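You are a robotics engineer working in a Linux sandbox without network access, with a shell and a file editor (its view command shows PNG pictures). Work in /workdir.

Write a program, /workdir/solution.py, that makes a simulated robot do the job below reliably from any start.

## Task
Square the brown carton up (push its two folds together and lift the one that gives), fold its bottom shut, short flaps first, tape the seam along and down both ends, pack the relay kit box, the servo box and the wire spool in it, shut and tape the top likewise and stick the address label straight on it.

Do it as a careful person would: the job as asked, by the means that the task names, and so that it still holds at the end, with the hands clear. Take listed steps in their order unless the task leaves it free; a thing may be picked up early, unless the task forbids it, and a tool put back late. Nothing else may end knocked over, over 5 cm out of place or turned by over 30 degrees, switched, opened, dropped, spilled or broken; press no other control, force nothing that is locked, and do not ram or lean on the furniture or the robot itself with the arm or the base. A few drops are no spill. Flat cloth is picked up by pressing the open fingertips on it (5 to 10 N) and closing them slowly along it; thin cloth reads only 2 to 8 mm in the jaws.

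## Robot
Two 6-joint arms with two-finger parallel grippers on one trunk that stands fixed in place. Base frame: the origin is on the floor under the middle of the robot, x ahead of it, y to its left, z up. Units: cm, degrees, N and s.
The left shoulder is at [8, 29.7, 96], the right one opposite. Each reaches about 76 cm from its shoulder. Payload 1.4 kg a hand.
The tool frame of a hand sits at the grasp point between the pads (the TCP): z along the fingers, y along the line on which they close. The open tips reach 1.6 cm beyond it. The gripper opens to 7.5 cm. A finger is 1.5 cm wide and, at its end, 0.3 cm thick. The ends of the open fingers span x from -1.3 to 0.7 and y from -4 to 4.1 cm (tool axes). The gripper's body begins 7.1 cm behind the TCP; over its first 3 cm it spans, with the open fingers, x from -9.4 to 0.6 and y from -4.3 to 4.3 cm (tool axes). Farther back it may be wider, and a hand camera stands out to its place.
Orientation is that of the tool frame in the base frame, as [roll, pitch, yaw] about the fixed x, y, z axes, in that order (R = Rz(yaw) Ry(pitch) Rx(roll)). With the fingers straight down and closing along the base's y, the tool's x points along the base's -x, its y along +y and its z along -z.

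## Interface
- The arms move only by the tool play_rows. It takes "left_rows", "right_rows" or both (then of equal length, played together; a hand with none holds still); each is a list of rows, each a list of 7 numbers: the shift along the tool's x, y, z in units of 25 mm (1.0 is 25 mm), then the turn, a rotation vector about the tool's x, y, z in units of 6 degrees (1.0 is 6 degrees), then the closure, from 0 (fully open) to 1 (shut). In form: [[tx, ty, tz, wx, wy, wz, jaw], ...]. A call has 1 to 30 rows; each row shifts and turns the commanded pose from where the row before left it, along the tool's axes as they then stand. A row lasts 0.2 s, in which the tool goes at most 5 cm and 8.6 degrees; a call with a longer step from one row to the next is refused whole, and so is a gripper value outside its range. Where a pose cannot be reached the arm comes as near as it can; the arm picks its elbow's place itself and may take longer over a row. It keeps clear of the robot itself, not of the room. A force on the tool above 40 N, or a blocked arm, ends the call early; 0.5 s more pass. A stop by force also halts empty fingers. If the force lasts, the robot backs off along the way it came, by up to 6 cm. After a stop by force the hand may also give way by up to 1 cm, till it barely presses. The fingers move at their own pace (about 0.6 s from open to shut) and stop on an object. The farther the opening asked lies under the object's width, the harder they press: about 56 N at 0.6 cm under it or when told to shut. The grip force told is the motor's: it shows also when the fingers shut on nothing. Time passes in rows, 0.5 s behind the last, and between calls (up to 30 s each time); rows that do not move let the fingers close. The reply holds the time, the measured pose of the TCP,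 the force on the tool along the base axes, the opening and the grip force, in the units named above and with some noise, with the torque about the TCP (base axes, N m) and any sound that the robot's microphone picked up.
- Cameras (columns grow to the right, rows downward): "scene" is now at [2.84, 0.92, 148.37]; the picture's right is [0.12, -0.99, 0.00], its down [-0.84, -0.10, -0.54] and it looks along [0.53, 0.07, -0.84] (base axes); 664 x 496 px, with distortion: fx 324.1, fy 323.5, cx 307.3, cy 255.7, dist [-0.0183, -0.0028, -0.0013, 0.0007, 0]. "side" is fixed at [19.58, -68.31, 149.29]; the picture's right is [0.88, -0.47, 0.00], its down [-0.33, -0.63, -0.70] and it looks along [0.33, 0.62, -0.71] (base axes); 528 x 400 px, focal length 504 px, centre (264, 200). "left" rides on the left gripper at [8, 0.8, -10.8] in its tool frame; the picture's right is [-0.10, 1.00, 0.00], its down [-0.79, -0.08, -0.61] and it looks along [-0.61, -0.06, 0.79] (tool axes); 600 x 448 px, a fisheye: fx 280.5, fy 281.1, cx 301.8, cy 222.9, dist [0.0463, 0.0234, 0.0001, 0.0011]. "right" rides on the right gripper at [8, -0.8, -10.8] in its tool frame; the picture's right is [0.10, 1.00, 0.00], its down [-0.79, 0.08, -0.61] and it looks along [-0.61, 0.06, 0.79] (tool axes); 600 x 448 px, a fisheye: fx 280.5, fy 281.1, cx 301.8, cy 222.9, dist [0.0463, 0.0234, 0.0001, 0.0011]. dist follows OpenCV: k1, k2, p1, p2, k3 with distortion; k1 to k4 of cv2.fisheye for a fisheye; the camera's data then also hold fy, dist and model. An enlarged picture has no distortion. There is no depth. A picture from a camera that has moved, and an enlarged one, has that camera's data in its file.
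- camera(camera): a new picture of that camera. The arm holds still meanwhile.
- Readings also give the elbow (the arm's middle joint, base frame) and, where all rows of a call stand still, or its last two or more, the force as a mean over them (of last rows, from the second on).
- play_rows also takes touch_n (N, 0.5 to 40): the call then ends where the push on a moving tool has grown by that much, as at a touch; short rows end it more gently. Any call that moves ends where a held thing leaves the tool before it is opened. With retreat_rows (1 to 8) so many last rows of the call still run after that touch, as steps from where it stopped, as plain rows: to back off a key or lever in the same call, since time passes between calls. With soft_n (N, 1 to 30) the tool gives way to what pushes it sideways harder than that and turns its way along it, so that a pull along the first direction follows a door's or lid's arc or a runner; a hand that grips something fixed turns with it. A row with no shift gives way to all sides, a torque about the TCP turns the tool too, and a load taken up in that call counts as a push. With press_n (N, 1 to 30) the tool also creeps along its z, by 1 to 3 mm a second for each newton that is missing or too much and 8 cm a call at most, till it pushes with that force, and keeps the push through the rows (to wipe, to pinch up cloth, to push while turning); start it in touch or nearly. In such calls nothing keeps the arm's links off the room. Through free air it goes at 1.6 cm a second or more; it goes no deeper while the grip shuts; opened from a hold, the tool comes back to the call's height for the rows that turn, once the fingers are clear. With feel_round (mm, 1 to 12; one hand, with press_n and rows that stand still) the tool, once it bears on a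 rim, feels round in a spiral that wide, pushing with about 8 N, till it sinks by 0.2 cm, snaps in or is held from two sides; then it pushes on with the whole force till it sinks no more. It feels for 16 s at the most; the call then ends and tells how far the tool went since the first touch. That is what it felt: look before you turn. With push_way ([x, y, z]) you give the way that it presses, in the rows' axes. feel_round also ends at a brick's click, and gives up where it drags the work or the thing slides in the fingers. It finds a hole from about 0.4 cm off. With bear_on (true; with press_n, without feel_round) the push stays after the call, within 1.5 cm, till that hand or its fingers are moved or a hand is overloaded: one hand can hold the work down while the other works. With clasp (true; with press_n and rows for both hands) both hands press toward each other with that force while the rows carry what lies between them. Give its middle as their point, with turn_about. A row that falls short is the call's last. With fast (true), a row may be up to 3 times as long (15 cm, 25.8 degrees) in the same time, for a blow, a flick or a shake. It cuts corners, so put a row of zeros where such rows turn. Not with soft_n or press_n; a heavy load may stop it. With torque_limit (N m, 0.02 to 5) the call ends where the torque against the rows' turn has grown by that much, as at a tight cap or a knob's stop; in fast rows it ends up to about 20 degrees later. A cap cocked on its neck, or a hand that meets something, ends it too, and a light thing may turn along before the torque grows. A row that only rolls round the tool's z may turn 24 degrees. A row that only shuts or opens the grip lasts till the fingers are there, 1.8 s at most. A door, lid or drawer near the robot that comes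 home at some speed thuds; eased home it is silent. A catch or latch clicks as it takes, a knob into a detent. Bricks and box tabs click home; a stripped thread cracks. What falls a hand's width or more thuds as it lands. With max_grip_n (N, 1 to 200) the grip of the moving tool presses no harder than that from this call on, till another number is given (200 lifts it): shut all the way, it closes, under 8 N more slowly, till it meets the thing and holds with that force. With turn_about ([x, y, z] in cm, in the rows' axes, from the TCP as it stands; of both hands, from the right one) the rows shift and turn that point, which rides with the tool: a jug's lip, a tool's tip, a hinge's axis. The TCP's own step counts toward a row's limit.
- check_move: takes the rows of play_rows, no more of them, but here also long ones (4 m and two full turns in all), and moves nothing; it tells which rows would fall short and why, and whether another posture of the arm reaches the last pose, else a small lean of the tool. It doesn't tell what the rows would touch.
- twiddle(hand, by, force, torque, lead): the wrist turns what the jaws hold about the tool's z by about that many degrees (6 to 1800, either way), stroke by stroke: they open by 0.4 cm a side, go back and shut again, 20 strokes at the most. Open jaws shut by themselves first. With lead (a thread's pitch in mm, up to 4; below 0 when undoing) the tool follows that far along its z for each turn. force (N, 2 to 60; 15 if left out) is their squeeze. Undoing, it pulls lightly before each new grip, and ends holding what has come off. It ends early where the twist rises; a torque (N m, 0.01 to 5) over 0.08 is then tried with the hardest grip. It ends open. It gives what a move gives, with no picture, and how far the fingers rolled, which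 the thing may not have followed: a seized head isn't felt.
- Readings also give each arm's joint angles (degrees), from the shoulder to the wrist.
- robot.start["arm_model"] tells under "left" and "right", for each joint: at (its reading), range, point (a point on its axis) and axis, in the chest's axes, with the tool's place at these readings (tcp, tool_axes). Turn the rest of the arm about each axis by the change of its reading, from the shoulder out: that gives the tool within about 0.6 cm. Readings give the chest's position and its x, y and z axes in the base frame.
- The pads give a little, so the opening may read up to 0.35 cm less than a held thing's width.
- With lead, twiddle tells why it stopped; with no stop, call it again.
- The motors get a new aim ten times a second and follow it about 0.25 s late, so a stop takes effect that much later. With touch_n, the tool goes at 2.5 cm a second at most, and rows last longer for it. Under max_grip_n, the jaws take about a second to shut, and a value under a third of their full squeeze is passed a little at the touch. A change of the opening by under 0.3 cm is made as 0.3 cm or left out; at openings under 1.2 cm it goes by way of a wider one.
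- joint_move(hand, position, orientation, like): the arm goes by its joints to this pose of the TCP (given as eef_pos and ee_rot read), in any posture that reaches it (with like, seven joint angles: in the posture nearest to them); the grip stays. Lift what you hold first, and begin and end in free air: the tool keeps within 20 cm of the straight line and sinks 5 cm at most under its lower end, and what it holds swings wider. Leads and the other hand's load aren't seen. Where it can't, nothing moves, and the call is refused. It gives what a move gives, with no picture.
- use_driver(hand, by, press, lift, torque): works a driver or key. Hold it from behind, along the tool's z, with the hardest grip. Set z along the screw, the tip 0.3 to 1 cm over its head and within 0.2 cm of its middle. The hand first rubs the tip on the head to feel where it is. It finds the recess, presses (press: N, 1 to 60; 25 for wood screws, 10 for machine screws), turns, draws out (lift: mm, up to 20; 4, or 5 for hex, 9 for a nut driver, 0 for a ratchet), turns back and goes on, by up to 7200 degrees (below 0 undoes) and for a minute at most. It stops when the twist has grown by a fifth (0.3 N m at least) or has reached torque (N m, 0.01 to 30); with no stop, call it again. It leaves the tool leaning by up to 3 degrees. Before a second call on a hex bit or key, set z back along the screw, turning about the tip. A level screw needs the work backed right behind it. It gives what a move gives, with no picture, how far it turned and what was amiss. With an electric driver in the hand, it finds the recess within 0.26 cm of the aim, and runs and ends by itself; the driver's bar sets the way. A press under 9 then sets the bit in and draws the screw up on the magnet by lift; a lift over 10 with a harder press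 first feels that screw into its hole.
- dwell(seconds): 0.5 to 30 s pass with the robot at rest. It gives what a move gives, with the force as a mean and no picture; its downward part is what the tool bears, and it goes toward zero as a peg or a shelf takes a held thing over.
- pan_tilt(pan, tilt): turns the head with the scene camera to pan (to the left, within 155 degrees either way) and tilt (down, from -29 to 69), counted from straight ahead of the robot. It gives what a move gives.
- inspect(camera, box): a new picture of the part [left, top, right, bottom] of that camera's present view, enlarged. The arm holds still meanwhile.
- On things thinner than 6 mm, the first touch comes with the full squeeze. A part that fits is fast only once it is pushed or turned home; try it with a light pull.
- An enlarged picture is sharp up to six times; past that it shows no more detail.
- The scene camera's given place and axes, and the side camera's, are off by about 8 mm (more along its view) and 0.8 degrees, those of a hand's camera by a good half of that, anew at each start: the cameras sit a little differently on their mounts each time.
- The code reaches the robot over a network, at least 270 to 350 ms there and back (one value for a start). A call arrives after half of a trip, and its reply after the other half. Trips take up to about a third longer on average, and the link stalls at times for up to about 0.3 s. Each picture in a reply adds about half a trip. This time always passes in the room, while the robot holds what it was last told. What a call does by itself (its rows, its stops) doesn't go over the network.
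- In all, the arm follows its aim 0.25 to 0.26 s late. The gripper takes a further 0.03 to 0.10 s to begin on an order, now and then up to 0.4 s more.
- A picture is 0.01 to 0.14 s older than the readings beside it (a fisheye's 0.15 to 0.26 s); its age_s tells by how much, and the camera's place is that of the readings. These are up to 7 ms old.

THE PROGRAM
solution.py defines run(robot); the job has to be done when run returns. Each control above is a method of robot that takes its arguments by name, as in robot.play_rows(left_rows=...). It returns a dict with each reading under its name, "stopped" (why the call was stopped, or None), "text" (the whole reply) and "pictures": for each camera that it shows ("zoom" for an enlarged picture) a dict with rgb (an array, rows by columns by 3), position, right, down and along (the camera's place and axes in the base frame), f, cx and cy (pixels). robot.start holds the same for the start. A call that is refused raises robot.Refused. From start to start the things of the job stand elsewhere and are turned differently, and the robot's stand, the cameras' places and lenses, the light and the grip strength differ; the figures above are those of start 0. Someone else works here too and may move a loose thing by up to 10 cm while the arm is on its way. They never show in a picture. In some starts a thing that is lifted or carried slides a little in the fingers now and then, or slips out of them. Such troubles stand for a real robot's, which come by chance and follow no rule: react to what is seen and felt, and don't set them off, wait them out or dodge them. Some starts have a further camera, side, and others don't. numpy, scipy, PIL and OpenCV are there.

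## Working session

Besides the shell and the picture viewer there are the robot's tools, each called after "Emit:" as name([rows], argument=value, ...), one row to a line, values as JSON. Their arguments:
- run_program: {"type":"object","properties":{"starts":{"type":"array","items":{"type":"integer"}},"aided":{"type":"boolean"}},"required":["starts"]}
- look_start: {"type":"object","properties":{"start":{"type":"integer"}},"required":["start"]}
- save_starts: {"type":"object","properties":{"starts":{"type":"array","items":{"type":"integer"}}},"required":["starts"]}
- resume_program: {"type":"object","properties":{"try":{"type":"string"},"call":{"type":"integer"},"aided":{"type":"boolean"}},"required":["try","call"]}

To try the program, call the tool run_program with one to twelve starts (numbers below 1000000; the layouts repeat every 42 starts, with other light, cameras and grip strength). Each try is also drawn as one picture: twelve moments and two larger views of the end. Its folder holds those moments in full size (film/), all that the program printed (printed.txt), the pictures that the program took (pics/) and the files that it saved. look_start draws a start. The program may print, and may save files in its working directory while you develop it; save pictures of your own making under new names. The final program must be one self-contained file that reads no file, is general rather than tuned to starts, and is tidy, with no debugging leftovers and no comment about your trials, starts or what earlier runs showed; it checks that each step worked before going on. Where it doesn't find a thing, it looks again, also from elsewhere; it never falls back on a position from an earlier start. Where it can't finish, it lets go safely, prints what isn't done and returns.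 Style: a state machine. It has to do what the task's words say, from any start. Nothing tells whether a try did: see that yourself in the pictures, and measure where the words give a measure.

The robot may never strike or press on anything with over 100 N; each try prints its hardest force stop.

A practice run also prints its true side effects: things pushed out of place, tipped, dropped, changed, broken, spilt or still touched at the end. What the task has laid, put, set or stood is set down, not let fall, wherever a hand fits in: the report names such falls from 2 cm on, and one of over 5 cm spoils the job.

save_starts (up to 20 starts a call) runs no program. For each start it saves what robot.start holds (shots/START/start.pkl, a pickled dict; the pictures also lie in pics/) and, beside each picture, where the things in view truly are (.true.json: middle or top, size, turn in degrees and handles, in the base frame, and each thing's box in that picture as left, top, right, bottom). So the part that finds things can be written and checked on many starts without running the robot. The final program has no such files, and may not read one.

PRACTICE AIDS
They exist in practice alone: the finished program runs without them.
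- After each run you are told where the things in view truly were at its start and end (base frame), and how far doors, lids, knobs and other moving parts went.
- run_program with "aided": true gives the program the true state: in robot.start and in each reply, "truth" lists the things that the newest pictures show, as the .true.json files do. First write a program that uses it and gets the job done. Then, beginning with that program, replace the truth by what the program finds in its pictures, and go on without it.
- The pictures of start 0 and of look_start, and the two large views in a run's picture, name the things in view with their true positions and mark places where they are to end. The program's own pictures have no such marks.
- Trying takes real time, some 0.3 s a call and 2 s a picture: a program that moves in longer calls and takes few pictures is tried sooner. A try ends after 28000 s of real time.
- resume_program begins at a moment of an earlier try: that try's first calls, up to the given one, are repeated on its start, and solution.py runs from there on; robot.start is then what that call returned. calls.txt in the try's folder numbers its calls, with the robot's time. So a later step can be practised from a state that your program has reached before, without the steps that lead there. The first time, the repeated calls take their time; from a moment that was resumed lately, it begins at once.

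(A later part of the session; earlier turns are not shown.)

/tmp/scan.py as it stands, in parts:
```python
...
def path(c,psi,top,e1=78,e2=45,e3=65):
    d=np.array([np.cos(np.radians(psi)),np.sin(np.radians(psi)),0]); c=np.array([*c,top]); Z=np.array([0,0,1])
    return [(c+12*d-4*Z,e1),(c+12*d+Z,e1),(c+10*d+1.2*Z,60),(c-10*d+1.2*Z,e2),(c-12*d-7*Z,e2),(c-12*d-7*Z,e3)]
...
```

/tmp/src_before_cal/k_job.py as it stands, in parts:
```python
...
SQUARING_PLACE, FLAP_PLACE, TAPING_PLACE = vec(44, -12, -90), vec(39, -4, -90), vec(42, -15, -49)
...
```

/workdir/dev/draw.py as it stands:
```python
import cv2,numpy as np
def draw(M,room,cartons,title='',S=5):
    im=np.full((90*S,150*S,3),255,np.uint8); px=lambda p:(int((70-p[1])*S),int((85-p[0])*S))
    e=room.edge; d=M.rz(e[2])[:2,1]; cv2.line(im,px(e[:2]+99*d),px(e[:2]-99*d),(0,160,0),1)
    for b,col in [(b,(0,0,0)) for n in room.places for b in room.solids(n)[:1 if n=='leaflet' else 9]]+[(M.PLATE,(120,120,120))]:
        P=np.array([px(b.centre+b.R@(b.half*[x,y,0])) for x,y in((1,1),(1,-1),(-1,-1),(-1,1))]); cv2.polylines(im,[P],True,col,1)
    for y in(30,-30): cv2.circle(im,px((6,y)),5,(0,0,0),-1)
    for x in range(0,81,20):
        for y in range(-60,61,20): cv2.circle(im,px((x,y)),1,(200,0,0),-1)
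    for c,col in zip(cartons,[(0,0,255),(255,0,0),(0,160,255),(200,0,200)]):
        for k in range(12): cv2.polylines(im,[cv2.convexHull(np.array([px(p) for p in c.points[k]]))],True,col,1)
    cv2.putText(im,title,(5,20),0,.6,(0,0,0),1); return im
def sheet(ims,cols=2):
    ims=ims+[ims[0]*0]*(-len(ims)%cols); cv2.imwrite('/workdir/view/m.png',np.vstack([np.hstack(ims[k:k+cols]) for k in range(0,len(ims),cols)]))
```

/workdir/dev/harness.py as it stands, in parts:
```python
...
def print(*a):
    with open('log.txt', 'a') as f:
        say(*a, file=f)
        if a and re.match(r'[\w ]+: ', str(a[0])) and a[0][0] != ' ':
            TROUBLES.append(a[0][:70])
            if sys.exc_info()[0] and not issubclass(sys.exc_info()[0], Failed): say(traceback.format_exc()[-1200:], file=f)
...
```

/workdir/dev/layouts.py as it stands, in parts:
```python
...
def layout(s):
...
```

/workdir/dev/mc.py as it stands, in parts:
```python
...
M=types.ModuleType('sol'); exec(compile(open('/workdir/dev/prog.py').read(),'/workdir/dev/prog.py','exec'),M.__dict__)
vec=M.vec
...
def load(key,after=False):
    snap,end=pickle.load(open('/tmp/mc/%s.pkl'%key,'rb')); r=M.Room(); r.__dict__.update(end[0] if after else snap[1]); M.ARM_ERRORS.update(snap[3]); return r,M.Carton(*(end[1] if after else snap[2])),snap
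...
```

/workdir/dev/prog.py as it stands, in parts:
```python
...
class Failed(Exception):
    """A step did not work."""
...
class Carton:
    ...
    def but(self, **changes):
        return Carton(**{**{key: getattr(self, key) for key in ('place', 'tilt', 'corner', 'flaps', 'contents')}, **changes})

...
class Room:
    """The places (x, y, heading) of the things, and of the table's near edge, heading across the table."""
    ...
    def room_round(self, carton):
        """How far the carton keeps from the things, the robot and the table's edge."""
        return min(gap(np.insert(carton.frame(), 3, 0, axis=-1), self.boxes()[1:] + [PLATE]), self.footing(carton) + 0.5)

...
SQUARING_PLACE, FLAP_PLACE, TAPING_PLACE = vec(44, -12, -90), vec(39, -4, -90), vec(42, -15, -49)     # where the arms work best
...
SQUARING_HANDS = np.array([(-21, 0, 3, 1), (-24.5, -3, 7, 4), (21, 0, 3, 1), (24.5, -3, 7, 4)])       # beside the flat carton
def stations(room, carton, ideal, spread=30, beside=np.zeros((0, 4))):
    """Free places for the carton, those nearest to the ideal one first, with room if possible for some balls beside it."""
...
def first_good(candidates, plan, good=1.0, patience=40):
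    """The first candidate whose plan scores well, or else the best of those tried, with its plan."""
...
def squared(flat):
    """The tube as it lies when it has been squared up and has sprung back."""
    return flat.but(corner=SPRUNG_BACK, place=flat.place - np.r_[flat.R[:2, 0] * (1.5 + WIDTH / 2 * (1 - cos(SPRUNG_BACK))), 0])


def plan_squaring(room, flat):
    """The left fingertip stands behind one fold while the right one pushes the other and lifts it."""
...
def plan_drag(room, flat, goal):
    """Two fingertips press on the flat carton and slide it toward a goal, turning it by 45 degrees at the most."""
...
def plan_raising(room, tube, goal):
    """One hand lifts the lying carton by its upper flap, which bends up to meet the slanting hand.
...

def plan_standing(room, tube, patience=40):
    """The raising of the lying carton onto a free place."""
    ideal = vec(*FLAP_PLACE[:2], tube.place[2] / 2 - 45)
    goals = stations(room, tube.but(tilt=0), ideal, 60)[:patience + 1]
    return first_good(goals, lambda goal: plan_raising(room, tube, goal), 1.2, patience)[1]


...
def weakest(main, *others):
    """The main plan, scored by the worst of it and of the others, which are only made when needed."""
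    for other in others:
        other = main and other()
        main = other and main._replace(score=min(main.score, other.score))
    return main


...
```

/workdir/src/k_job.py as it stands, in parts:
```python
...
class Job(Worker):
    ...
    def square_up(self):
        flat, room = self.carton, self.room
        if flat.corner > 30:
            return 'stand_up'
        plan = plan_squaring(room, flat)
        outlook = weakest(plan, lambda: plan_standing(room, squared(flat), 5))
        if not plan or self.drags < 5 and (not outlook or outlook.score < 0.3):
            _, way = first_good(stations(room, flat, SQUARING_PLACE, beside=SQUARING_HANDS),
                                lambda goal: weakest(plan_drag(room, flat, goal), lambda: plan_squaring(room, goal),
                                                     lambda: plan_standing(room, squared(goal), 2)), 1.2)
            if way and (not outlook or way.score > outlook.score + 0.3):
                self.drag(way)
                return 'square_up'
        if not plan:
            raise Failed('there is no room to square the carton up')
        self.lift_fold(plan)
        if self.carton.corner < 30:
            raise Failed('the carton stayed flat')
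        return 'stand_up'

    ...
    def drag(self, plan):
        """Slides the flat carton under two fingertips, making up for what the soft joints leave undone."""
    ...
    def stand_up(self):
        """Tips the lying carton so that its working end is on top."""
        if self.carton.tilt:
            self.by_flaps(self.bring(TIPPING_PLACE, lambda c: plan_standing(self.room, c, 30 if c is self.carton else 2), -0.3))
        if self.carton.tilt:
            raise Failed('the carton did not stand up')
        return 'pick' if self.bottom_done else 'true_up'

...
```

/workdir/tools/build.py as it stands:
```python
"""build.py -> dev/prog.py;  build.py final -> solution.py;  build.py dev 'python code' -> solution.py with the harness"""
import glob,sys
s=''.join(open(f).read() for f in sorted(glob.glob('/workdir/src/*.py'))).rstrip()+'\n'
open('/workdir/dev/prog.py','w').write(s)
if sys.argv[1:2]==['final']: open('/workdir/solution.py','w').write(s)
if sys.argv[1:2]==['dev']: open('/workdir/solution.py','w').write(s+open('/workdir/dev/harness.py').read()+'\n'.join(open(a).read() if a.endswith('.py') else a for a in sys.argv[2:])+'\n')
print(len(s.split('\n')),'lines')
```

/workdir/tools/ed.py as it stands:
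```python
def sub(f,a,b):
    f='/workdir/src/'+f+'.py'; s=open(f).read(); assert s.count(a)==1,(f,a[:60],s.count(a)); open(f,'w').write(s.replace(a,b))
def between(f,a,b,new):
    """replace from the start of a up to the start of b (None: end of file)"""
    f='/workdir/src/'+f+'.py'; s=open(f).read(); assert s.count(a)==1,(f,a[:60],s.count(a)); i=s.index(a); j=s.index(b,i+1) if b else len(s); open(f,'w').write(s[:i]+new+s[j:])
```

```bash
cd /workdir && cat dev/t_up.py; cat src/h_tools.py
```

```text
import sys; sys.path.insert(0,'/workdir/dev')
from layouts import *
r=Room(); r.edge=vec(0,0,0)
for h in (-75,-90,-105,-120):
    print('heading',h)
    for x in (36,39,42,45,48,51,54):
        row=[]
        for y in (6,0,-6,-12,-18,-24,-30):
            tube=Carton(vec(x,y,h),90,47); goal=tube.but(tilt=0,place=vec(min(x,42),y*.7,h/2-45))
            p=plan_raising(r,tube,goal); row.append('%5.1f%s'%(p.score,list(p.poses)[0][0]) if p else '   -  ')
        print(x,*row)
# ---------------------------------------------------------------- planning the work with the gun, the goods and the label

Grip = namedtuple('Grip', 'at R')                       # the tool's pose in the axes of the thing that it holds
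WORK_GRIP = Grip(vec(4.0, 0, -0.2), pointing(180, 110))
ROLLER, GUN_MIDDLE, GUN_WEIGHT = vec(23.2, -4.57, 0), vec(12.1, 0.7, 0), 4.2
GUN_BALLS = np.array([(x, 0, 0, 2) for x in (-4.5, -1.5)] + [(12.9 + 3 * cos(a), 1.45 + 3 * sin(a), 0, 2.9) for a in range(0, 360, 60)]
                     + [(19.4, -2.4, 0, 2.6), (23.2, -4.6, 1.5, 1.3), (23.2, -4.6, -1.5, 1.3)])
FAR_WALL, FIRST_STRETCH, NEAR_WALL, CUTTING = 92, 78, 27, 56        # how steeply the gun points down
TAPE_DOWN = 4.8                                         # how far the roller runs down each end
GUN_COURSE = [(15.5, 5, FAR_WALL), (15.5, -TAPE_DOWN, FAR_WALL), (12, -TAPE_DOWN, FAR_WALL), (12, 1.2, FAR_WALL),
              (3, 1.2, FIRST_STRETCH), (-2, 1.2, 52), (-7, 1.2, NEAR_WALL), (-14, 0, NEAR_WALL),
              (-12, -TAPE_DOWN - 1, NEAR_WALL), (-12, -TAPE_DOWN - 1, CUTTING), (-16, -1, CUTTING), (-16, 6, CUTTING)]
SLOTS = {'relay kit box': vec(5.5, 4.2), 'servo box': vec(1.2, -4.3), SPOOL: vec(-2.9, 4.1)}
LET_GO, GRASP_X = 0.9, 3.0
LABEL_BITE, LABEL_SIDE = 1.7, 2.6
LABEL_BALLS = np.array([(x, y, z, 2.5) for y in (-2, 2) for x, z in ((0, 4), (1, 7), (3, 10))])
LAYING = [(-1.8, 10, 22), (-1.8, 6, 22), (-3, 4, 24), (-3.7, 2, 26), (-3.95, 0.3, 28), (-3.95, 0.9, 28), (-8, 1.5, 28), (-14, 7, 28)]
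PINNING = [(4, 5)] * 4 + [(4, 4), (4, 0.3), (4, 0.3), (-4, 0.3)]


def in_tool(grip, points):
    """Points or balls of a held thing in the tool's axes."""
    return np.concatenate([(points[..., :3] - grip.at) @ grip.R, points[..., 3:]], -1)


def gun_grasp(place, grip, lift=0.0):
    return placed(grip.at + (GUN_HEIGHT + lift) * Z, place), rz(place[2]) @ grip.R


def backed(pose, distance):
    return pose[0] - distance * pose[1][..., 2], pose[1]


def laden(pose, grip, share=1.0):
    """The pose to command while the right hand bears a share of the gun's weight."""
    return pressing(RIGHT, pose, share * GUN_WEIGHT * Z, in_tool(grip, GUN_MIDDLE))


def one_course(hand, poses, cost=0.0, opening=0.0, load=()):
    return Courses(hand, np.array([[p for p, _ in poses]]), np.array([[R for _, R in poses]]), cost, opening, load)


def plan_gun_grasp(room, carton, place, grip):
    grasp = gun_grasp(place, grip)
    poses = [backed(grasp, 7), grasp, gun_grasp(place, grip, 7)]
    return one_course(RIGHT, poses, opening=6).clear(room.boxes('gun') + [carton.hull()], part=BEYOND_FINGERS).best()


def gun_gap(place, boxes, lift=0.0):
    return gap(np.c_[placed(GUN_BALLS[:, :3] + (GUN_HEIGHT + lift) * Z, place), GUN_BALLS[:, 3]], boxes)


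def plan_gun_move(room, carton, place, goal):
    """The right hand takes the lying gun, with its camera toward the tail, and lays it down elsewhere."""
    goal = vec(*goal[:2], place[2] + wrap(goal[2] - place[2]))
    boxes, plans = room.boxes('gun')[1:] + [carton.hull()], []
    way = np.linspace(place, goal, 5)
    gaps = [gun_gap(spot, boxes, 3) for spot in way]
    if min(gaps) < min(gaps[0], gaps[-1], 1) - 0.7:
        return None
    for pitch in (90, 80, 70, 60, 50):
        grip = Grip(vec(2.6, 0, -0.3), pointing(0, pitch))
        ends = gun_grasp(place, grip), gun_grasp(goal, grip)
        poses = [backed(ends[0], 7), ends[0], *[gun_grasp(spot, grip, 3) for spot in way], ends[1], backed(ends[1], 7)]
        plans.append(top([one_course(RIGHT, poses, (90 - pitch) / 80, 6).clear(boxes, part=BEYOND_FINGERS).best()], grip))
    return top(plans)


def plan_gun_parking(room, carton):
    """Where the gun is to lie: out of the carton's way, and so that the hand can take it the way it is used."""
    place = room.places['gun']
    x, y, angle = grid((5, 0, -5, -10, -15), (10, 5, 0, -5, -10, -15), range(-110, 111, 10))
    rolls, turned = placed(ROLL, place) + np.c_[x, y, 0 * x] @ rz(room.edge[2]).T, rz(place[2] + angle)
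    balls = rolls[:, None] + (GUN_BALLS[:, :3] - ROLL) @ np.swapaxes(turned, 1, 2)
    crowding = np.maximum(34 - np.linalg.norm(balls[..., :2] - TAPING_PLACE[:2], axis=-1).min(-1), 0)
    order = np.argsort(4 * np.hypot(x, y) + np.abs(angle) / 2 + 10 * crowding)
    goals = [np.r_[(rolls[k] - turned[k] @ ROLL)[:2], place[2] + angle[k]] for k in order if room.on_table(rolls[k]) > 7]

    def plan(goal):
        clear = gun_gap(goal, room.boxes('gun')[1:] + [carton.hull()]) > 1.5
        return clear and weakest(plan_gun_grasp(room, carton, goal, WORK_GRIP), lambda: plan_gun_move(room, carton, place, goal))

    return first_good(goals, plan, 1.8, 500)[0]


def gun_pose(carton, x, y, z, steepness):
    """The tool's pose with the gun's roller at a point counted from the middle of the carton's top."""
    R = carton.R @ ry(steepness) @ rx(90) @ WORK_GRIP.R
    return carton.on_top(x, y, z) - R @ in_tool(WORK_GRIP, ROLLER), R


def plan_tape(room, carton):
    """The gun's course over the seam; the left hand first straddles the seam, then holds the carton at its side."""
    shut, boxes = carton.folded(WALLS, 90), room.boxes('gun')
    gun = one_course(RIGHT, [gun_pose(shut, x, 0, z, e) for x, z, e in GUN_COURSE], 0, 2.2, in_tool(WORK_GRIP, GUN_BALLS))
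    gun = gun.clear(boxes).best()
    if not gun:
        return None
    x, yaw, pitch = grid((-6.3, -7), range(15, 46, 5), range(25, 61, 5))
    R = (shut.R @ pointing(-yaw, pitch))[:, None]
    tips = shut.on_top(0, 0) + x[:, None, None] * shut.R[:, 0] + vec(7, 3, 0.3)[:, None] * Z
    straddle = Courses(LEFT, tips - R @ TIP, R, yaw / 150 + np.abs(pitch - 35) / 100, 7.5)
    straddle.clear(carton.folded(LONG, 50).panels([4, 6]), [0], BEYOND_FINGERS, slack=0.5)
    x, yaw, pitch, roll = grid((-6, -3, 0), range(40, 91, 10), range(20, 51, 5), range(-60, 1, 20))
    R = (shut.R @ pointing(-yaw, pitch, roll))[:, None]
    tips = shut.on_top(0, 5.4) + x[:, None, None] * shut.R[:, 0] + vec(3, 0.3)[:, None] * Z
    aside = Courses(LEFT, tips - R @ TIP, R, np.abs(pitch - 35) / 100)
    holds = []
    for courses, others in ((straddle, gun.balls[:5]), (aside, gun.balls[4:])):
        plans = courses.clear(boxes + [shut.hull()], part=BEYOND_FINGERS).ranked(40)
        apart = [ball_gap(plan.balls[-1], others).min() for plan in plans]
        holds.append(top(plan._replace(score=min(plan.score, room)) for plan, room in zip(plans, apart) if room > 0))
    if all(holds):
        return Plan(min(gun.score, *[hold.score for hold in holds]), {LEFT: holds[0].poses[LEFT] + holds[1].poses[LEFT], **gun.poses})


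def item_balls(name):
    half = ITEMS[name][1]
    if name == SPOOL:
        return np.array([(1.1 * cos(a), 1.1 * sin(a), 0, 1.6) for a in range(0, 360, 60)])
    return np.c_[CUBE[::2] * (half - half[2]) * vec(1, 1, 0), [half[2]] * 4]


def packed_boxes(carton):
    return [Box(carton.at(*place, FLOOR - DEPTH / 2 + ITEMS[name][1][2]), ITEMS[name][1], carton.R)
            for name, place in carton.contents.items()]


def item_grip(name, lean, spin=0, off=0.0):
    return Grip(rz(spin) @ vec(-off, 0, ITEMS[name][1][2] - 0.3), rz(spin) @ ry(lean) @ DOWN)


def grip_width(name, grip):
    return 2 * np.abs(grip.R[:, 1]) @ ITEMS[name][1]


def plan_pick(room, carton, name, hand, grip, place=None, tilts=(0, -10, 10)):
    """From above a thing down to it and up again; a hand that is a little tilted rights the thing as it grips."""
    place = room.places[name] if place is None else place
    yaw, tilt = grid(range(0, 360, 15) if name == SPOOL else place[2] + vec(0, 180), tilts)
    R = (rz(yaw) @ grip.R @ rx(tilt))[:, None]
    p = placed((ITEMS[name][1][2] + vec(0, 0, 5, 0)[:, None]) * Z, place) + (rz(yaw) @ grip.at)[:, None]
    p -= vec(5, 0, 0, 2.5)[:, None] * R[..., 2]
    boxes = room.boxes(name) + (carton.panels() if carton else [])
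    courses = Courses(hand, p, R, np.abs(tilt) / 15, 7.5)
    return courses.clear(boxes[1:], weight=1.5).clear(boxes[:1], part=BEYOND_FINGERS).best()


def slots_for(carton, name):
    """The places on the floor that are kept for a thing; the first thing packed settles which way round they lie."""
    first = next(iter(ITEMS))
    if name == first:
        return SLOTS[name] * np.array([(1, 1), (-1, 1)])
    slot = SLOTS[name] * np.where(carton.contents[first] < 0, -1, 1)
    return slot * np.array([(1, 1), (1 if name == SPOOL else -1, 1)])


def plan_put(room, carton, name, hand, grip):
    """From above the carton down to a slot on its floor.

    The hand leans back, so that its camera passes the flaps, and tilts off the wall, which its finger may nudge."""
    half = ITEMS[name][1]
    which, tilt, nod, drop, ahead = (a[:, None] for a in grid((0, 1), (14, 21, 28), (0, 7, 14), (0, 0.5), (-0.8, 0, 0.8)))
    x, y = np.moveaxis(slots_for(carton, name)[which.astype(int)], -1, 0)
    turned = carton.R @ rx(np.sign(y) * tilt) @ rz(90 + 90 * np.sign(x)) @ ry(nod)
    low = vec(DEPTH + FLAP + 2, 15, 12, 9, 5, FLOOR) + drop * vec(0, 0, 0, 0, 0, 1) - DEPTH / 2
    local = np.stack([x + np.sign(x) * ahead * vec(1, 1, 1, 0.6, 0, 0), y - np.sign(y) * vec(1.9, 1.9, 1.9, 1.9, 1.1, 0.6),
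                      low + np.abs(turned[..., 2, :]) @ half], -1)
    cost = nod / 60 + drop / 4 + np.abs(tilt - 18) / 40 + np.abs(ahead) / 20
    courses = Courses(hand, carton.centre + local @ carton.R.T + turned @ grip.at, turned @ grip.R,
                      cost[:, 0], 2 * half[1] + LET_GO, in_tool(grip, item_balls(name)))
    sides, ends = carton.panels([0, 2, 4, 6], 6), carton.panels([1, 3, 5, 7], 6)
    courses.clear(sides + ends, slice(4)).clear(ends, slice(4, 6), slack=0.5)
    courses.clear(sides, slice(4, 6), BEYOND_FINGERS).clear(sides, slice(4, 6), slack=1.2)
    return courses.clear(packed_boxes(carton), [5], weight=2, slack=0.2).clear(room.boxes(name)[1:]).best(1.5)


def packing_picks(room, carton, name, hand):
    """The picks whose grips may do for packing; their goals are those grips."""
    grips = [item_grip(name, lean, 0, GRASP_X - abs(SLOTS[name][0])) for lean in (20, 15, 10, 5, 0)]
    picks = [top([plan_pick(room, carton, name, hand, grip)], grip) for grip in grips]
    return [pick for pick in picks if pick and pick.score > 0.6]


def plan_item(room, carton, name, hand):
    """The pick whose grip suits the putting down best."""
    return top(weakest(pick, lambda: plan_put(room, carton, name, hand, pick.goal)) for pick in packing_picks(room, carton, name, hand))


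def any_picks(room, carton, name, place=None):
    """The best picks by any hand and grip; their goals are those grips."""
    grips = [item_grip(name, lean, spin) for lean in range(-50, 31, 10) for spin in ((0, 90) if name == 'servo box' else (0,))]
    picks = [top([plan_pick(room, carton, name, hand, grip, place)], grip) for hand in HANDS for grip in grips]
    picks = [pick for pick in picks if pick and pick.score > 0.2]
    return sorted(picks, key=lambda pick: grip_width(name, pick.goal) / 2 - pick.score - pick.goal.R[2, 0])[:4]


def plan_nudge(room, carton, name):
    """A fingertip on top of a thing slides it to where a hand can take it; the first and last poses are above it."""
    place, height, balls = room.places[name], ITEMS[name][1][2], item_balls(name)
    boxes = room.boxes(name) + [carton.hull()]
    yaw, pitch = grid(range(-90, 91, 15), range(40, 91, 10))
    R = pointing(yaw, pitch)[:, None]

    def plan(spot):
        gaps = [gap(np.c_[placed(balls[:, :3] + height * Z, at), balls[:, 3]], boxes[1:] + [PLATE]) for at in np.linspace(place, spot, 5)]
        if min(gaps) < min(gaps[0], 1) - 0.3 or room.on_table(placed(Z, spot)) < 5:
            return None
        tips = np.array([placed((2 * height + z) * Z, at) for at, z in ((place, 4), (place, 0), (spot, 0), (spot, 4))])
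        slide = top(Courses(hand, tips - R @ TIP, R, (90 - pitch) / 100).clear(boxes).best() for hand in HANDS)
        return weakest(slide, lambda: top(any_picks(room, carton, name, spot)))

    ways = [heading(-place) + turn for turn in (0, 30, -30, 60, -60, 90, -90, 130, -130)]
    return first_good([place + distance * rz(way) @ X for distance in (6, 10) for way in ways], plan, 1.2)[1]


def plan_shift(room, carton, name, packer):
    """Takes a thing by any grip to a spot where it lies better for packing; the goal is that grip and that spot."""
    picks = any_picks(room, carton, name)
    radius, bearing, yaw = grid(range(26, 46, 4), range(-100, 101, 8), (90, 60, 120, 30, 150, 0))
    spots = np.c_[shoulder_base(packer)[:2] + radius[:, None] * rz(bearing)[:, :2, 0], bearing + yaw]
    balls = np.c_[spots[:, :2], TABLE + 2 + 0 * yaw, 5 + 0 * yaw]
    station = stations(room, carton, PACKING_PLACE[packer])[0]
    free = np.minimum(gap(balls[:, None], room.boxes(name)[1:] + [carton.hull(), station.hull(), PLATE]), room.on_table(balls[:, :3]) - 4)
    cost = np.abs(radius - 35) / 4 + np.abs(yaw - 90) / 40 - np.minimum(free, 6)
    cost += np.linalg.norm(spots[:, :2] - room.places[name][:2], axis=1) / 10

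    def plan(spot):
        again = plan_pick(room, station, name, packer, item_grip(name, 10), spot, [0])
        return again and top(top([weakest(pick, lambda: again, lambda: plan_pick(room, carton, name, *pick.poses, pick.goal, spot, [0]))],
                                 (pick.goal, spot)) for pick in picks)

    return picks and first_good([spots[k] for k in np.argsort(cost) if free[k] > 0.5], plan, min(1.2, picks[0].score), 150)[1]


def plan_peel(room, carton, twist):
    """The left hand takes the label by its free end and lifts it off the feeder."""
    place, pitch = room.places['label'], vec(22, 27, 32, 17)
    R = (pointing(place[2], pitch) @ twist)[:, None]
    way = np.array([(-5.5, 0, 1.5), (-2.7, 0, 0), (0, 0, 0), (-1, 0, 1), (-4, 0, 4), (-7, 0, 9)])
    tips = placed(way + vec(LABEL_BITE - LABEL[0], 0, FEED_HEIGHT - 0.2), place)
    courses = Courses(LEFT, tips - R @ TIP, R, np.abs(pitch - 22) / 30, 5)
    return courses.clear(room.boxes() + [carton.hull()], part=BEYOND_FINGERS).clear(room.solids('label')[:1], part=FINGERS).best()


def plan_stick(room, carton, twist):
    """The left hand lays the label along the carton's top, where the right fingertip pins it."""
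    boxes, plans = room.boxes() + [carton.hull()], []
    yaw, pitch = grid(range(-30, 121, 15), range(35, 81, 15))
    R = pointing(yaw, pitch)[:, None]
    for y in (LABEL_SIDE, -LABEL_SIDE):
        lay = one_course(LEFT, [tip_at(carton.on_top(x, y, z), carton.R @ pointing(0, slope) @ twist) for x, z, slope in LAYING], 0, 1.2)
        tips = np.array([carton.on_top(x, y, z) for x, z in PINNING])
        pin = Courses(RIGHT, tips - R @ TIP, R, (80 - pitch) / 200)
        plans.append(best_pair(*[courses.clear(boxes, part=BEYOND_FINGERS) for courses in (lay, pin)], 12))
    return top(plans)


def plan_label(room, carton):
    """The peeling whose grip suits the sticking best; the goal is how the hand is turned on the label."""
    plans = []
    for swing, roll in zip(*grid((0, 20, -20, 35, -35, 50, -50), (90, -90))):
        twist, cost = rz(roll) @ ry(swing), abs(swing) / 35
        if not plans or 2 - cost > top(plans).score:
            plan = weakest(plan_peel(room, carton, twist), lambda: plan_stick(room, carton, twist))
            plans += [plan._replace(score=plan.score - cost, goal=twist)] if plan else []
    return top(plans)
```

```bash
cd /workdir && cat > dev/t_21b.py <<'EOF'
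import sys; sys.path.insert(0,'/workdir/dev')
from mc import *
import draw
globals().update({k:v for k,v in M.__dict__.items() if k[0]!='_'})
np.set_printoptions(precision=1,suppress=True,linewidth=170,legacy='1.25')
r,flat,snap=load(sys.argv[1],True)
f=lambda p: '%4.1f'%p.score if p else '  - '
e=Room(); e.edge=vec(0,0,0)
for pl in ((35,-30,-103),(35,-30,-113),(35,-33,-104),(37,-30,-110),(37,-32,-115),(36,-30,-120)):
    tube=squared(flat.but(place=vec(*pl)))
    ideal = vec(*FLAP_PLACE[:2], tube.place[2] / 2 - 45)
    goals = stations(r, tube.but(tilt=0), ideal, 60)
    print(pl,tube.place,'room %.1f'%r.room_round(flat.but(place=vec(*pl))),'sq',f(plan_squaring(r,flat.but(place=vec(*pl)))),len(goals))
    res=[(plan_raising(r,tube,g),g) for g in goals[:120]]
    print('  real',[(k,g.place,round(p.score,1),list(p.poses)[0][0]) for k,(p,g) in enumerate(res) if p][:8])
    res=[(plan_raising(e,tube,g),g) for g in goals[:120:4]]
    print('  empty',[(k,g.place,round(p.score,1),list(p.poses)[0][0]) for k,(p,g) in enumerate(res) if p][:8])
EOF
time python3 dev/t_21b.py 21_0; cat /tmp/mc_full1.txt
```

```text
(35, -30, -103) [  35.9  -26.2 -103. ] room 1.8 sq  1.9 121
  real [(53, array([ 35. , -24. , -90.5]), -1.8, 'l'), (71, array([ 38. , -21. , -88.5]), -1.8, 'l'), (86, array([ 32. , -27. , -93.5]), -1.8, 'l'), (89, array([ 38. , -24. , -79.5]), -1.8, 'l'), (103, array([ 41. , -24. , -78.5]), -1.8, 'l'), (110, array([ 38. , -21. , -78.5]), -1.8, 'l')]
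  empty [(20, array([ 35. , -21. , -99.5]), -1.8, 'l'), (22, array([ 41. , -21. , -87.5]), -2.0, 'l')]
(35, -30, -113) [  36.5  -26.4 -113. ] room 1.5 sq  1.6 115
  real [(57, array([  29. ,  -30. , -111.5]), -1.0, 'r'), (71, array([  32. ,  -33. , -111.5]), -1.0, 'r'), (73, array([  29. ,  -36. , -124.5]), -1.0, 'r'), (75, array([ 35. , -30. , -98.5]), -1.1, 'r'), (78, array([ 32. , -27. , -98.5]), -1.1, 'r'), (79, array([  29. ,  -33. , -112.5]), -0.8, 'r'), (88, array([  32. ,  -30. , -100.5]), -0.8, 'r'), (104, array([  32. ,  -36. , -112.5]), -0.8, 'r')]
  empty [(17, array([ 38. , -21. , -93.5]), -0.9, 'l'), (22, array([  32. ,  -30. , -100.5]), -0.8, 'r'), (24, array([ 35. , -24. , -85.5]), -0.9, 'l'), (26, array([  32. ,  -36. , -112.5]), -0.8, 'r')]
(35, -33, -104) [  35.9  -29.2 -104. ] room 1.4 sq  1.3 122
  real [(52, array([ 35., -24., -91.]), -1.3, 'l'), (71, array([ 38., -21., -89.]), -1.3, 'l'), (86, array([ 32., -27., -94.]), -1.3, 'l'), (90, array([ 38., -24., -80.]), -1.3, 'l'), (103, array([ 41., -24., -79.]), -1.3, 'l'), (112, array([ 38., -21., -79.]), -1.3, 'l')]
  empty [(13, array([ 35., -24., -91.]), -1.3, 'l'), (28, array([ 38., -21., -79.]), -1.3, 'l')]
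(37, -30, -110) [  38.3  -26.3 -110. ] room 1.2 sq  1.4 117
  real [(45, array([  29.,  -33., -121.]), -1.1, 'r'), (60, array([  29.,  -30., -110.]), -1.0, 'r'), (70, array([  32.,  -33., -110.]), -1.0, 'r'), (73, array([  29.,  -36., -123.]), -0.9, 'r'), (77, array([ 35., -30., -97.]), -1.0, 'r'), (80, array([  29.,  -33., -111.]), -0.8, 'r'), (91, array([ 32., -30., -99.]), -0.8, 'r'), (97, array([  35.,  -36., -110.]), -1.1, 'r')]
  empty [(1, array([  35.,  -27., -116.]), -1.5, 'r'), (2, array([  38.,  -27., -115.]), -1.8, 'r'), (4, array([  35.,  -30., -117.]), -1.5, 'r'), (5, array([  32.,  -24., -126.]), -1.5, 'r'), (6, array([  32.,  -27., -127.]), -1.5, 'r'), (7, array([  41.,  -21., -101.]), -1.8, 'r'), (8, array([ 38., -24., -93.]), -1.8, 'r'), (9, array([  35.,  -30., -107.]), -1.5, 'r')]
(37, -32, -115) [  38.6  -28.5 -115. ] room -0.4 sq  0.3 113
  real [(1, array([  35. ,  -24. , -116.5]), -1.4, 'r'), (2, array([  38. ,  -21. , -114.5]), -1.4, 'r'), (4, array([  35. ,  -27. , -118.5]), -1.4, 'r'), (6, array([  32. ,  -27. , -119.5]), -1.3, 'r'), (9, array([  38. ,  -24. , -115.5]), -1.4, 'r'), (12, array([  35. ,  -24. , -106.5]), -1.4, 'r'), (13, array([  38. ,  -27. , -117.5]), -1.4, 'r'), (14, array([  38. ,  -24. , -105.5]), -1.4, 'r')]
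  empty [(1, array([  35. ,  -27. , -118.5]), -1.4, 'r'), (3, array([  35. ,  -24. , -106.5]), -1.4, 'r'), (4, array([  35. ,  -30. , -119.5]), -1.4, 'r'), (5, array([  32. ,  -24. , -118.5]), -1.3, 'r'), (6, array([  32. ,  -27. , -129.5]), -1.3, 'r'), (7, array([  38. ,  -33. , -120.5]), -1.4, 'r'), (8, array([  35. ,  -27. , -128.5]), -1.4, 'r'), (9, array([  29. ,  -27. , -121.5]), -1.3, 'r')]
(36, -30, -120) [  37.9  -26.6 -120. ] room -0.3 sq -0.4 109
  real [(1, array([  35.,  -24., -119.]), -0.3, 'r'), (3, array([  35.,  -27., -121.]), -0.2, 'r'), (6, array([  32.,  -27., -122.]), 0.1, 'r'), (8, array([  35.,  -24., -109.]), -0.3, 'r'), (9, array([  32.,  -24., -131.]), 0.1, 'r'), (13, array([  38.,  -21., -107.]), -0.9, 'r'), (14, array([  35.,  -30., -122.]), -0.2, 'r'), (15, array([  35.,  -21., -128.]), -0.4, 'r')]
  empty [(1, array([  38.,  -18., -115.]), -0.9, 'r'), (2, array([  35.,  -24., -109.]), -0.3, 'r'), (3, array([  32.,  -24., -121.]), 0.1, 'r'), (4, array([  38.,  -24., -108.]), -0.9, 'r'), (5, array([  38.,  -27., -110.]), -0.9, 'r'), (6, array([  35.,  -24., -129.]), -0.3, 'r'), (7, array([  35.,  -33., -124.]), -0.2, 'r'), (8, array([  38.,  -33., -123.]), -0.9, 'r')]
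0_1 ok sq up S L L L t T (35s) up p shift p p shift p r p p r p p S L L L t P cpu57
1_1 ok sq sq up S L L L t T (38s) up p p r p p r p p S L L L t P cpu63
real	1m9.319s
user	1m6.817s
sys	0m1.221s
```

```bash
cd /workdir && export PYTHONPATH=tools:$PYTHONPATH && python3 - <<'EOF'
from ed import *
sub('h_plans','''def plan_standing(room, tube, patience=40):
    """The raising of the lying carton onto a free place."""
    ideal = vec(*FLAP_PLACE[:2], tube.place[2] / 2 - 45)
    goals = stations(room, tube.but(tilt=0), ideal, 60)[:patience + 1]
    return first_good(goals, lambda goal: plan_raising(room, tube, goal), 1.2, patience)[1]
''','''def plan_standing(room, tube, landings=120):
    """The raising of the lying carton onto one of so many free places."""
    ideal = vec(*FLAP_PLACE[:2], tube.place[2] / 2 - 45)
    goals = stations(room, tube.but(tilt=0), ideal, 60)[:landings]
    return first_good(goals, lambda goal: plan_raising(room, tube, goal), 1.2, min(landings, 30))[1]
''')
between('k_job','''        plan = plan_squaring(room, flat)
''','''        if not plan:
            raise Failed('there is no room to square''','''
        def outlook(carton, landings):
            return weakest(plan_squaring(room, carton), lambda: plan_standing(room, squared(carton), landings))

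        plan, here = plan_squaring(room, flat), outlook(flat, 120)
        if not plan or self.drags < 5 and (not here or here.score < 0.3):
            goals = stations(room, flat, SQUARING_PLACE, beside=SQUARING_HANDS)
            for some, landings in ((goals, 3), (goals[:12], 120)):
                _, way = first_good(some, lambda goal: weakest(plan_drag(room, flat, goal), lambda: outlook(goal, landings)), 1.2)
                if way and (not here or way.score > here.score + 0.3):
                    self.drag(way)
                    return 'square_up'
                if here:
                    break
''')
sub('k_job','plan_standing(self.room, c, 30 if c is self.carton else 2)','plan_standing(self.room, c, 120 if c is self.carton else 3)')
EOF
sed -n '/def square_up/,/def lift_fold/p' src/k_job.py; grep -n "def facing" -A5 src/e_carton.py
```

```text
    def square_up(self):
        flat, room = self.carton, self.room
        if flat.corner > 30:
            return 'stand_up'

        def outlook(carton, landings):
            return weakest(plan_squaring(room, carton), lambda: plan_standing(room, squared(carton), landings))

        plan, here = plan_squaring(room, flat), outlook(flat, 120)
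        if not plan or self.drags < 5 and (not here or here.score < 0.3):
            goals = stations(room, flat, SQUARING_PLACE, beside=SQUARING_HANDS)
            for some, landings in ((goals, 3), (goals[:12], 120)):
                _, way = first_good(some, lambda goal: weakest(plan_drag(room, flat, goal), lambda: outlook(goal, landings)), 1.2)
                if way and (not here or way.score > here.score + 0.3):
                    self.drag(way)
                    return 'square_up'
                if here:
                    break
        if not plan:
            raise Failed('there is no room to square the carton up')
        self.lift_fold(plan)
        if self.carton.corner < 30:
            raise Failed('the carton stayed flat')
        return 'stand_up'

    def lift_fold(self, plan):
51:    def facing(self, course):
52-        """The same carton, with its heading counted as near to `course` as can be."""
53-        carton = self if self.tilt or abs(wrap(self.place[2] - course)) <= 90 else self.half_turned()
54-        return carton.but(place=vec(*self.place[:2], course + wrap(carton.place[2] - course)))
55-
56-    def other_end(self):
```

```bash
cd /workdir && python3 tools/build.py >/dev/null && time NP=1 FAILS=1 python3 dev/mc.py true_up 0,2,3,4,5,6 21; cat /tmp/mc_full1.txt
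```

```text
21_0 ok sq (75s) sq up [-0.9] cpu88
21_2 ok sq sq up cpu20
21_3 ok sq sq up [-0.9] cpu25
21_4 ok sq (69s) sq up [-1.0] cpu85
21_5 ok sq sq up [-0.8] cpu24
21_6 ok sq sq up [-0.9] cpu22
0_1 ok sq up S L L L t T (35s) up p shift p p shift p r p p r p p S L L L t P cpu57
1_1 ok sq sq up S L L L t T (38s) up p p r p p r p p S L L L t P cpu63
2_1 ok sq up S L L L t T (27s) up p p r p p r p p S L L L t P cpu62
3_1 ok sq up S L L L t T (32s) up p p r p p shift p r p p S L L L t P cpu57
4_1 ok sq sq sq sq up S L L L t T up p shift p p r p p r p p S L L L t P cpu55
5_1 ok sq up S L L L t T (25s) up p shift p p r p p r p p S L L L t P cpu42
6_1 ok sq (22s) sq up S L L L t T up p p r p p r p p S L L L t P cpu58
real	4m30.236s
user	4m21.729s
sys	0m6.509s
```

```bash
cd /workdir && cat > dev/t_9.py <<'EOF'
import sys; sys.path.insert(0,'/workdir/dev')
from mc import *
import draw
globals().update({k:v for k,v in M.__dict__.items() if k[0]!='_'})
np.set_printoptions(precision=1,suppress=True,linewidth=170,legacy='1.25')
ims=[]
for n in (9,27):
    r,flat=layouts.layout(n); print(n,r.edge,r.places,flat.place)
    ims.append(draw.draw(M,r,[flat],str(n)))
draw.sheet(ims)
EOF
python3 dev/t_9.py; ls runs | grep -E "start(9|27|51|69)$"; cat src/b_arm.py
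```

```text
9 [23.5 19.7 40. ] {'relay kit box': array([  7.1,  47. , -60. ]), 'servo box': array([21.8, 30.8, 42. ]), 'wire spool': array([ 21.8,  45.7, 102. ]), 'label': array([35.1, 53.1, 36. ]), 'gun': array([66.5, -4. , 36. ]), 'leaflet': array([70., 28., 40.]), 'wall': array([ 1.4, 60.5, 40. ])} [ 52.5  26.4 -53. ]
27 [26.2 22.  40. ] {'relay kit box': array([ 18.9,  44.7, -36. ]), 'servo box': array([ 25.6,  34.9, 122. ]), 'wire spool': array([ 32.7,  47.5, 126. ]), 'label': array([42.4, 52.9, 18. ]), 'gun': array([71.9,  0.4, 53. ]), 'leaflet': array([76.6, 25.6, 40. ]), 'wall': array([ 3.3, 58.3, 40. ])} [ 54.6  20.3 -26. ]
050_start27
050_start9
051_start27
051_start9
068_start9
# ---------------------------------------------------------------- the arms: kinematics and shape

LIMITS = np.array([[-148, 173], [-88, 118], [2, 175], [-88, 88], [2, 178], [-118, 118]], float)
STIFFNESS = vec(280, 280, 280, 13.5, 13.5, 13.5)        # of the joints, N m / rad
LEVERS = vec(55, 55, 45, 30, 25, 18)                    # cm that the hand sweeps per radian of a joint
TIP = vec(0, 0, 1.6)                                    # the fingertips in the tool frame
DOWN = np.diag([-1.0, 1.0, -1.0])                       # fingers down, hand camera toward the robot
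PLATE = Box([0, 0, 81.5], [15.5, 45, 5.3])              # the arms stand on it
BODY = [Box([0, 0, 81.3], [17, 42, 5]), Box([-7, 0, 115], [6, 6, 35], corner=6),
        *[Box([4.5, y, 95], [8.8, 8.8, 9], corner=8.8) for y in (-30, 30)]]
FINGER = np.array([(.4, .15, 1.4, .25), (-.3, .15, 1.4, .25), (.4, .35, 0, .4), (-1.4, .35, 0, .4),
                   (.1, .7, -2, .75), (-1.4, .7, -2, .75), (-2.8, .7, -2, .75), (-.3, 1.2, -4.2, 1.2),
                   (-2.8, 1.2, -4.2, 1.2), (-5.3, 1.2, -4.2, 1.2), (-7.8, 1.4, -5.8, 1.3)])
PALM = np.array([(x, y, -7.5, 1.5) for x in (-8, -5.5, -3, -.4) for y in (-3.1, 0, 3.1)]
                + [(-4.2, 0, z, 2.9) for z in (-10.5, -13.5, -16.6)] + [(-7.7, 0, -9.5, 1.8)]
                + [(x, 0, -12.2, .9) for x in (0, 2, 4, 6)] + [(9, 0, -12, 1.9)])
TIP_BALLS, FINGER_BALLS = 8, 22                         # so many leading balls of a hand are fingertips and fingers
UP_TO_WRIST = slice(-10)
ARM_ERRORS = {hand: np.zeros(9) for hand in HANDS}      # true joint angles and place of an arm, less the read ones; measured in each run


def shoulder_base(hand):
    return vec(6, 30 * SIGN[hand], 96) + ARM_ERRORS[hand][6:]


def forward(hand, q):
    """Joint points, joint axes, TCP and tool axes for joint angles (..., 6)."""
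    q, s = np.asarray(q, float), SIGN[hand]
    a = [q[..., k, None] for k in range(6)]
    out = cos(a[0]) * X - s * sin(a[0]) * Y
    across = np.cross(Z, out)
    base = shoulder_base(hand) + 0 * out
    shoulder = base + 2 * out
    elbow = shoulder + 26.4 * (sin(a[1]) * out + cos(a[1]) * Z)
    fore = a[1] + a[2]
    wrist = elbow + 24.5 * (sin(fore) * out + cos(fore) * Z) + 6 * (sin(fore) * Z - cos(fore) * out)
    pitch = fore + a[3] - 90
    link, up = cos(pitch) * out - sin(pitch) * Z, sin(pitch) * out + cos(pitch) * Z
    hub = wrist + 7.4 * link
    z = sin(a[4]) * link - s * cos(a[4]) * across
    x = -cos(a[5]) * up + s * sin(a[5]) * np.cross(z, up)
    points = np.stack([base, shoulder, elbow, wrist, hub, hub], -2)
    axes = np.stack([-s * Z + 0 * out, across, across, across, s * up, -s * z], -2)
    return points, axes, hub + 16.63 * z + 4.4 * x, np.stack([x, np.cross(z, x), z], -1)


def inverse(hand, p, R):
    """Joint angles for tool poses, and how many degrees they keep from the joints' ends."""
    s, x, z = SIGN[hand], R[..., 0], R[..., 2]
    hub = p - 4.4 * x - 16.63 * z - shoulder_base(hand)
    radius = np.hypot(hub[..., 0], hub[..., 1])
    out = hub * vec(1, 1, 0) / radius[..., None]
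    pitch = np.arctan2(-z[..., 2], (z * out).sum(-1))
    side = np.arcsin(np.clip((z * np.cross(Z, out)).sum(-1), -1, 1))
    r, h = radius - 2 - 7.4 * np.cos(pitch), hub[..., 2] + 7.4 * np.sin(pitch)
    upper, fore = 26.4, np.hypot(24.5, 6)
    bend = np.arccos(np.clip((r * r + h * h - upper ** 2 - fore ** 2) / (2 * upper * fore), -1, cos(16)))
    q2 = np.arctan2(r, h) - np.arctan2(fore * np.sin(bend), upper + fore * np.cos(bend))
    q4 = bend + np.arctan2(6, 24.5)
    x0 = -np.sin(pitch)[..., None] * out - np.cos(pitch)[..., None] * Z
    roll = np.arctan2((x * np.cross(z, x0)).sum(-1), (x * x0).sum(-1))
    q = np.degrees(np.stack([-s * np.arctan2(hub[..., 1], hub[..., 0]), q2, q4,
                             wrap(np.pi / 2 + pitch - q2 - q4, 2 * np.pi), np.pi / 2 + s * side, -s * roll], -1))
    stretch = 8 * (upper + fore - 0.5 - np.hypot(r, h))
    low, high = joint_ends(hand)
    return q, np.minimum(np.minimum(q - low, high - q).min(-1), stretch)


def joint_ends(hand, margin=0.0):
    return (LIMITS + (margin, -margin)).T + ARM_ERRORS[hand][:6]


def nearest_pose(hand, q):
    """The tool's pose at joint angles that are kept off their ends."""
    return forward(hand, np.clip(q, *joint_ends(hand, 1)))[2:]


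def as_true(hand, pose, errors):
    """The pose that the tool truly has when it reads so."""
    now = ARM_ERRORS[hand][6:]
    p, R = forward(hand, inverse(hand, pose[0] + now, pose[1])[0] + errors[:6])[2:]
    return p - now + errors[6:], R


def as_read(hand, pose):
    """The pose that the tool reads when it truly stands so."""
    p, R = forward(hand, inverse(hand, *pose)[0] - ARM_ERRORS[hand][:6])[2:]
    return p - ARM_ERRORS[hand][6:], R


def arm_balls(hand, q, opening=0.0, load=()):
    """Balls (..., n, 4) that cover the hand, what it carries, and the arm."""
    points, axes, p, R = forward(hand, q)
    fingers = np.stack([FINGER, FINGER * vec(1, -1, 1, 1)], 1).reshape(-1, 4)
    local = np.vstack([fingers, PALM, np.reshape(load, (-1, 4))])
    side = np.sign(local[:, 1:2]) * (np.arange(len(local)) < FINGER_BALLS)[:, None] * Y / 2
    shoulder, elbow, wrist, hub = (points[..., k, :] for k in (1, 2, 3, 4))
    across, up = axes[..., 1, :], SIGN[hand] * axes[..., 4, :]
    crook = elbow + 6 * np.cross(unit(wrist - elbow), across)
    links = [(hub + k * up, 3.2) for k in (4, 7)] + [(wrist + k * across, 3.3) for k in (-1.5, 1.5)]
    links += [((wrist + hub) / 2 + 5 * up, 3.0)]
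    links += [(crook + (wrist - crook) * k, 3.7) for k in (0, .2, .4, .6, .8)]
    links += [(shoulder + (elbow - shoulder) * k, 4.3) for k in (.2, .4, .6, .8, 1)]
    centres = np.concatenate([p[..., None, :] + (local[:, :3] + np.multiply.outer(opening, side)) @ np.swapaxes(R, -1, -2),
                              np.stack([c for c, _ in links], -2)], -2)
    radii = np.r_[local[:, 3], [r for _, r in links]]
    return np.concatenate([centres, np.broadcast_to(radii[:, None], centres.shape[:-1] + (1,))], -1)


def body_gap(hand, q, opening):
    """How far a hand keeps from the robot's body, as the controller reckons it from the readings."""
    errors = ARM_ERRORS[hand]
    return gap(arm_balls(hand, q - errors[:6], opening)[..., UP_TO_WRIST, :] - np.r_[errors[6:], 0], BODY)


def outreach(hand, q):
    """How far the wrist stands out from the upright axis that the arm swings about."""
    points = forward(hand, q)[0] - shoulder_base(hand)
    return (points[..., 4, :] * unit(points[..., 1, :])).sum(-1)


def pressing(hand, pose, force, at=TIP):
    """The pose to command so that the soft joints stand at `pose` while the point `at` pushes with `force`."""
    q = inverse(hand, *pose)[0]
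    points, axes, p, R = forward(hand, q)
    torque = np.cross(axes, (p + R @ at - points) / 100) @ np.asarray(force, float)
    return nearest_pose(hand, q + np.degrees(torque / STIFFNESS))


def pointing(yaw, pitch, roll=0):
    """Tool axes with the fingers toward `yaw`, `pitch` below level; at roll 0 the hand camera is underneath."""
    return rz(yaw) @ ry(np.asarray(pitch) - 90) @ DOWN @ rz(roll)


def tip_at(point, R):
    return point - R @ TIP, R
```

View /workdir/view/m.png

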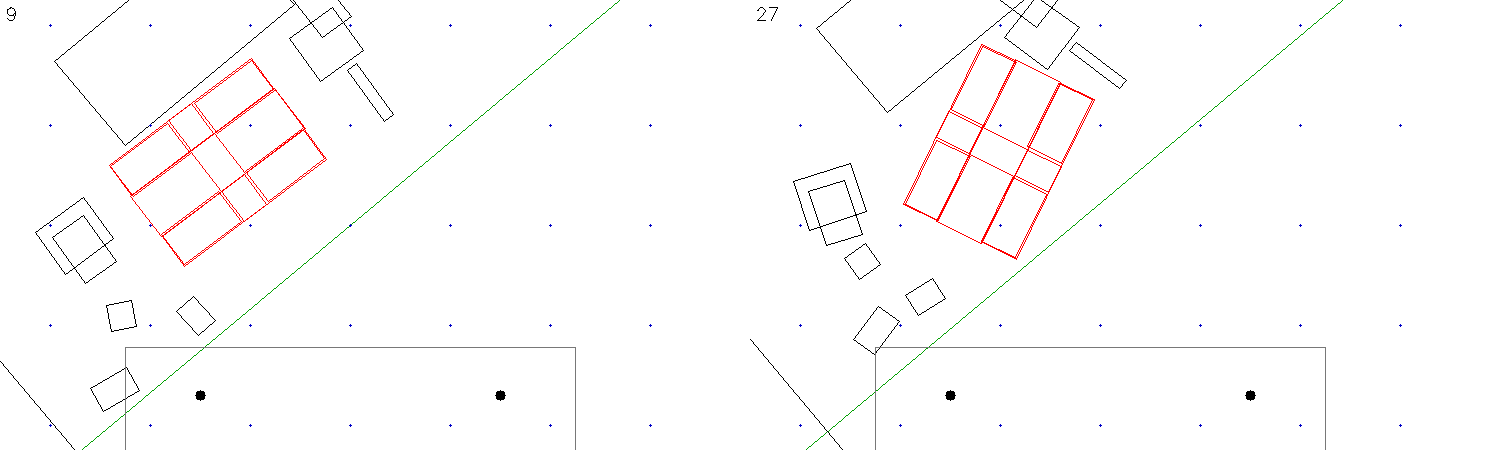

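```bash
cd /workdir
cp solution.py /workdir/dev/solution_074.py && python3 tools/build.py final && python3 -c "
import ast;ast.parse(open('solution.py').read());print('ok')" && wc solution.py && cat /tmp/mc_full1.txt
```

```text
2595 lines
ok
  2594  16548 132782 solution.py
0_1 ok sq up S L L L t T (35s) up p shift p p shift p r p p r p p S L L L t P cpu57
1_1 ok sq sq up S L L L t T (38s) up p p r p p r p p S L L L t P cpu63
2_1 ok sq up S L L L t T (27s) up p p r p p r p p S L L L t P cpu62
3_1 ok sq up S L L L t T (32s) up p p r p p shift p r p p S L L L t P cpu57
4_1 ok sq sq sq sq up S L L L t T up p shift p p r p p r p p S L L L t P cpu55
5_1 ok sq up S L L L t T (25s) up p shift p p r p p r p p S L L L t P cpu42
6_1 ok sq (22s) sq up S L L L t T up p p r p p r p p S L L L t P cpu58
7_1 ok sq sq sq sq sq sq up S L L L t T up p p r p p r p p S L L L t P cpu81
```

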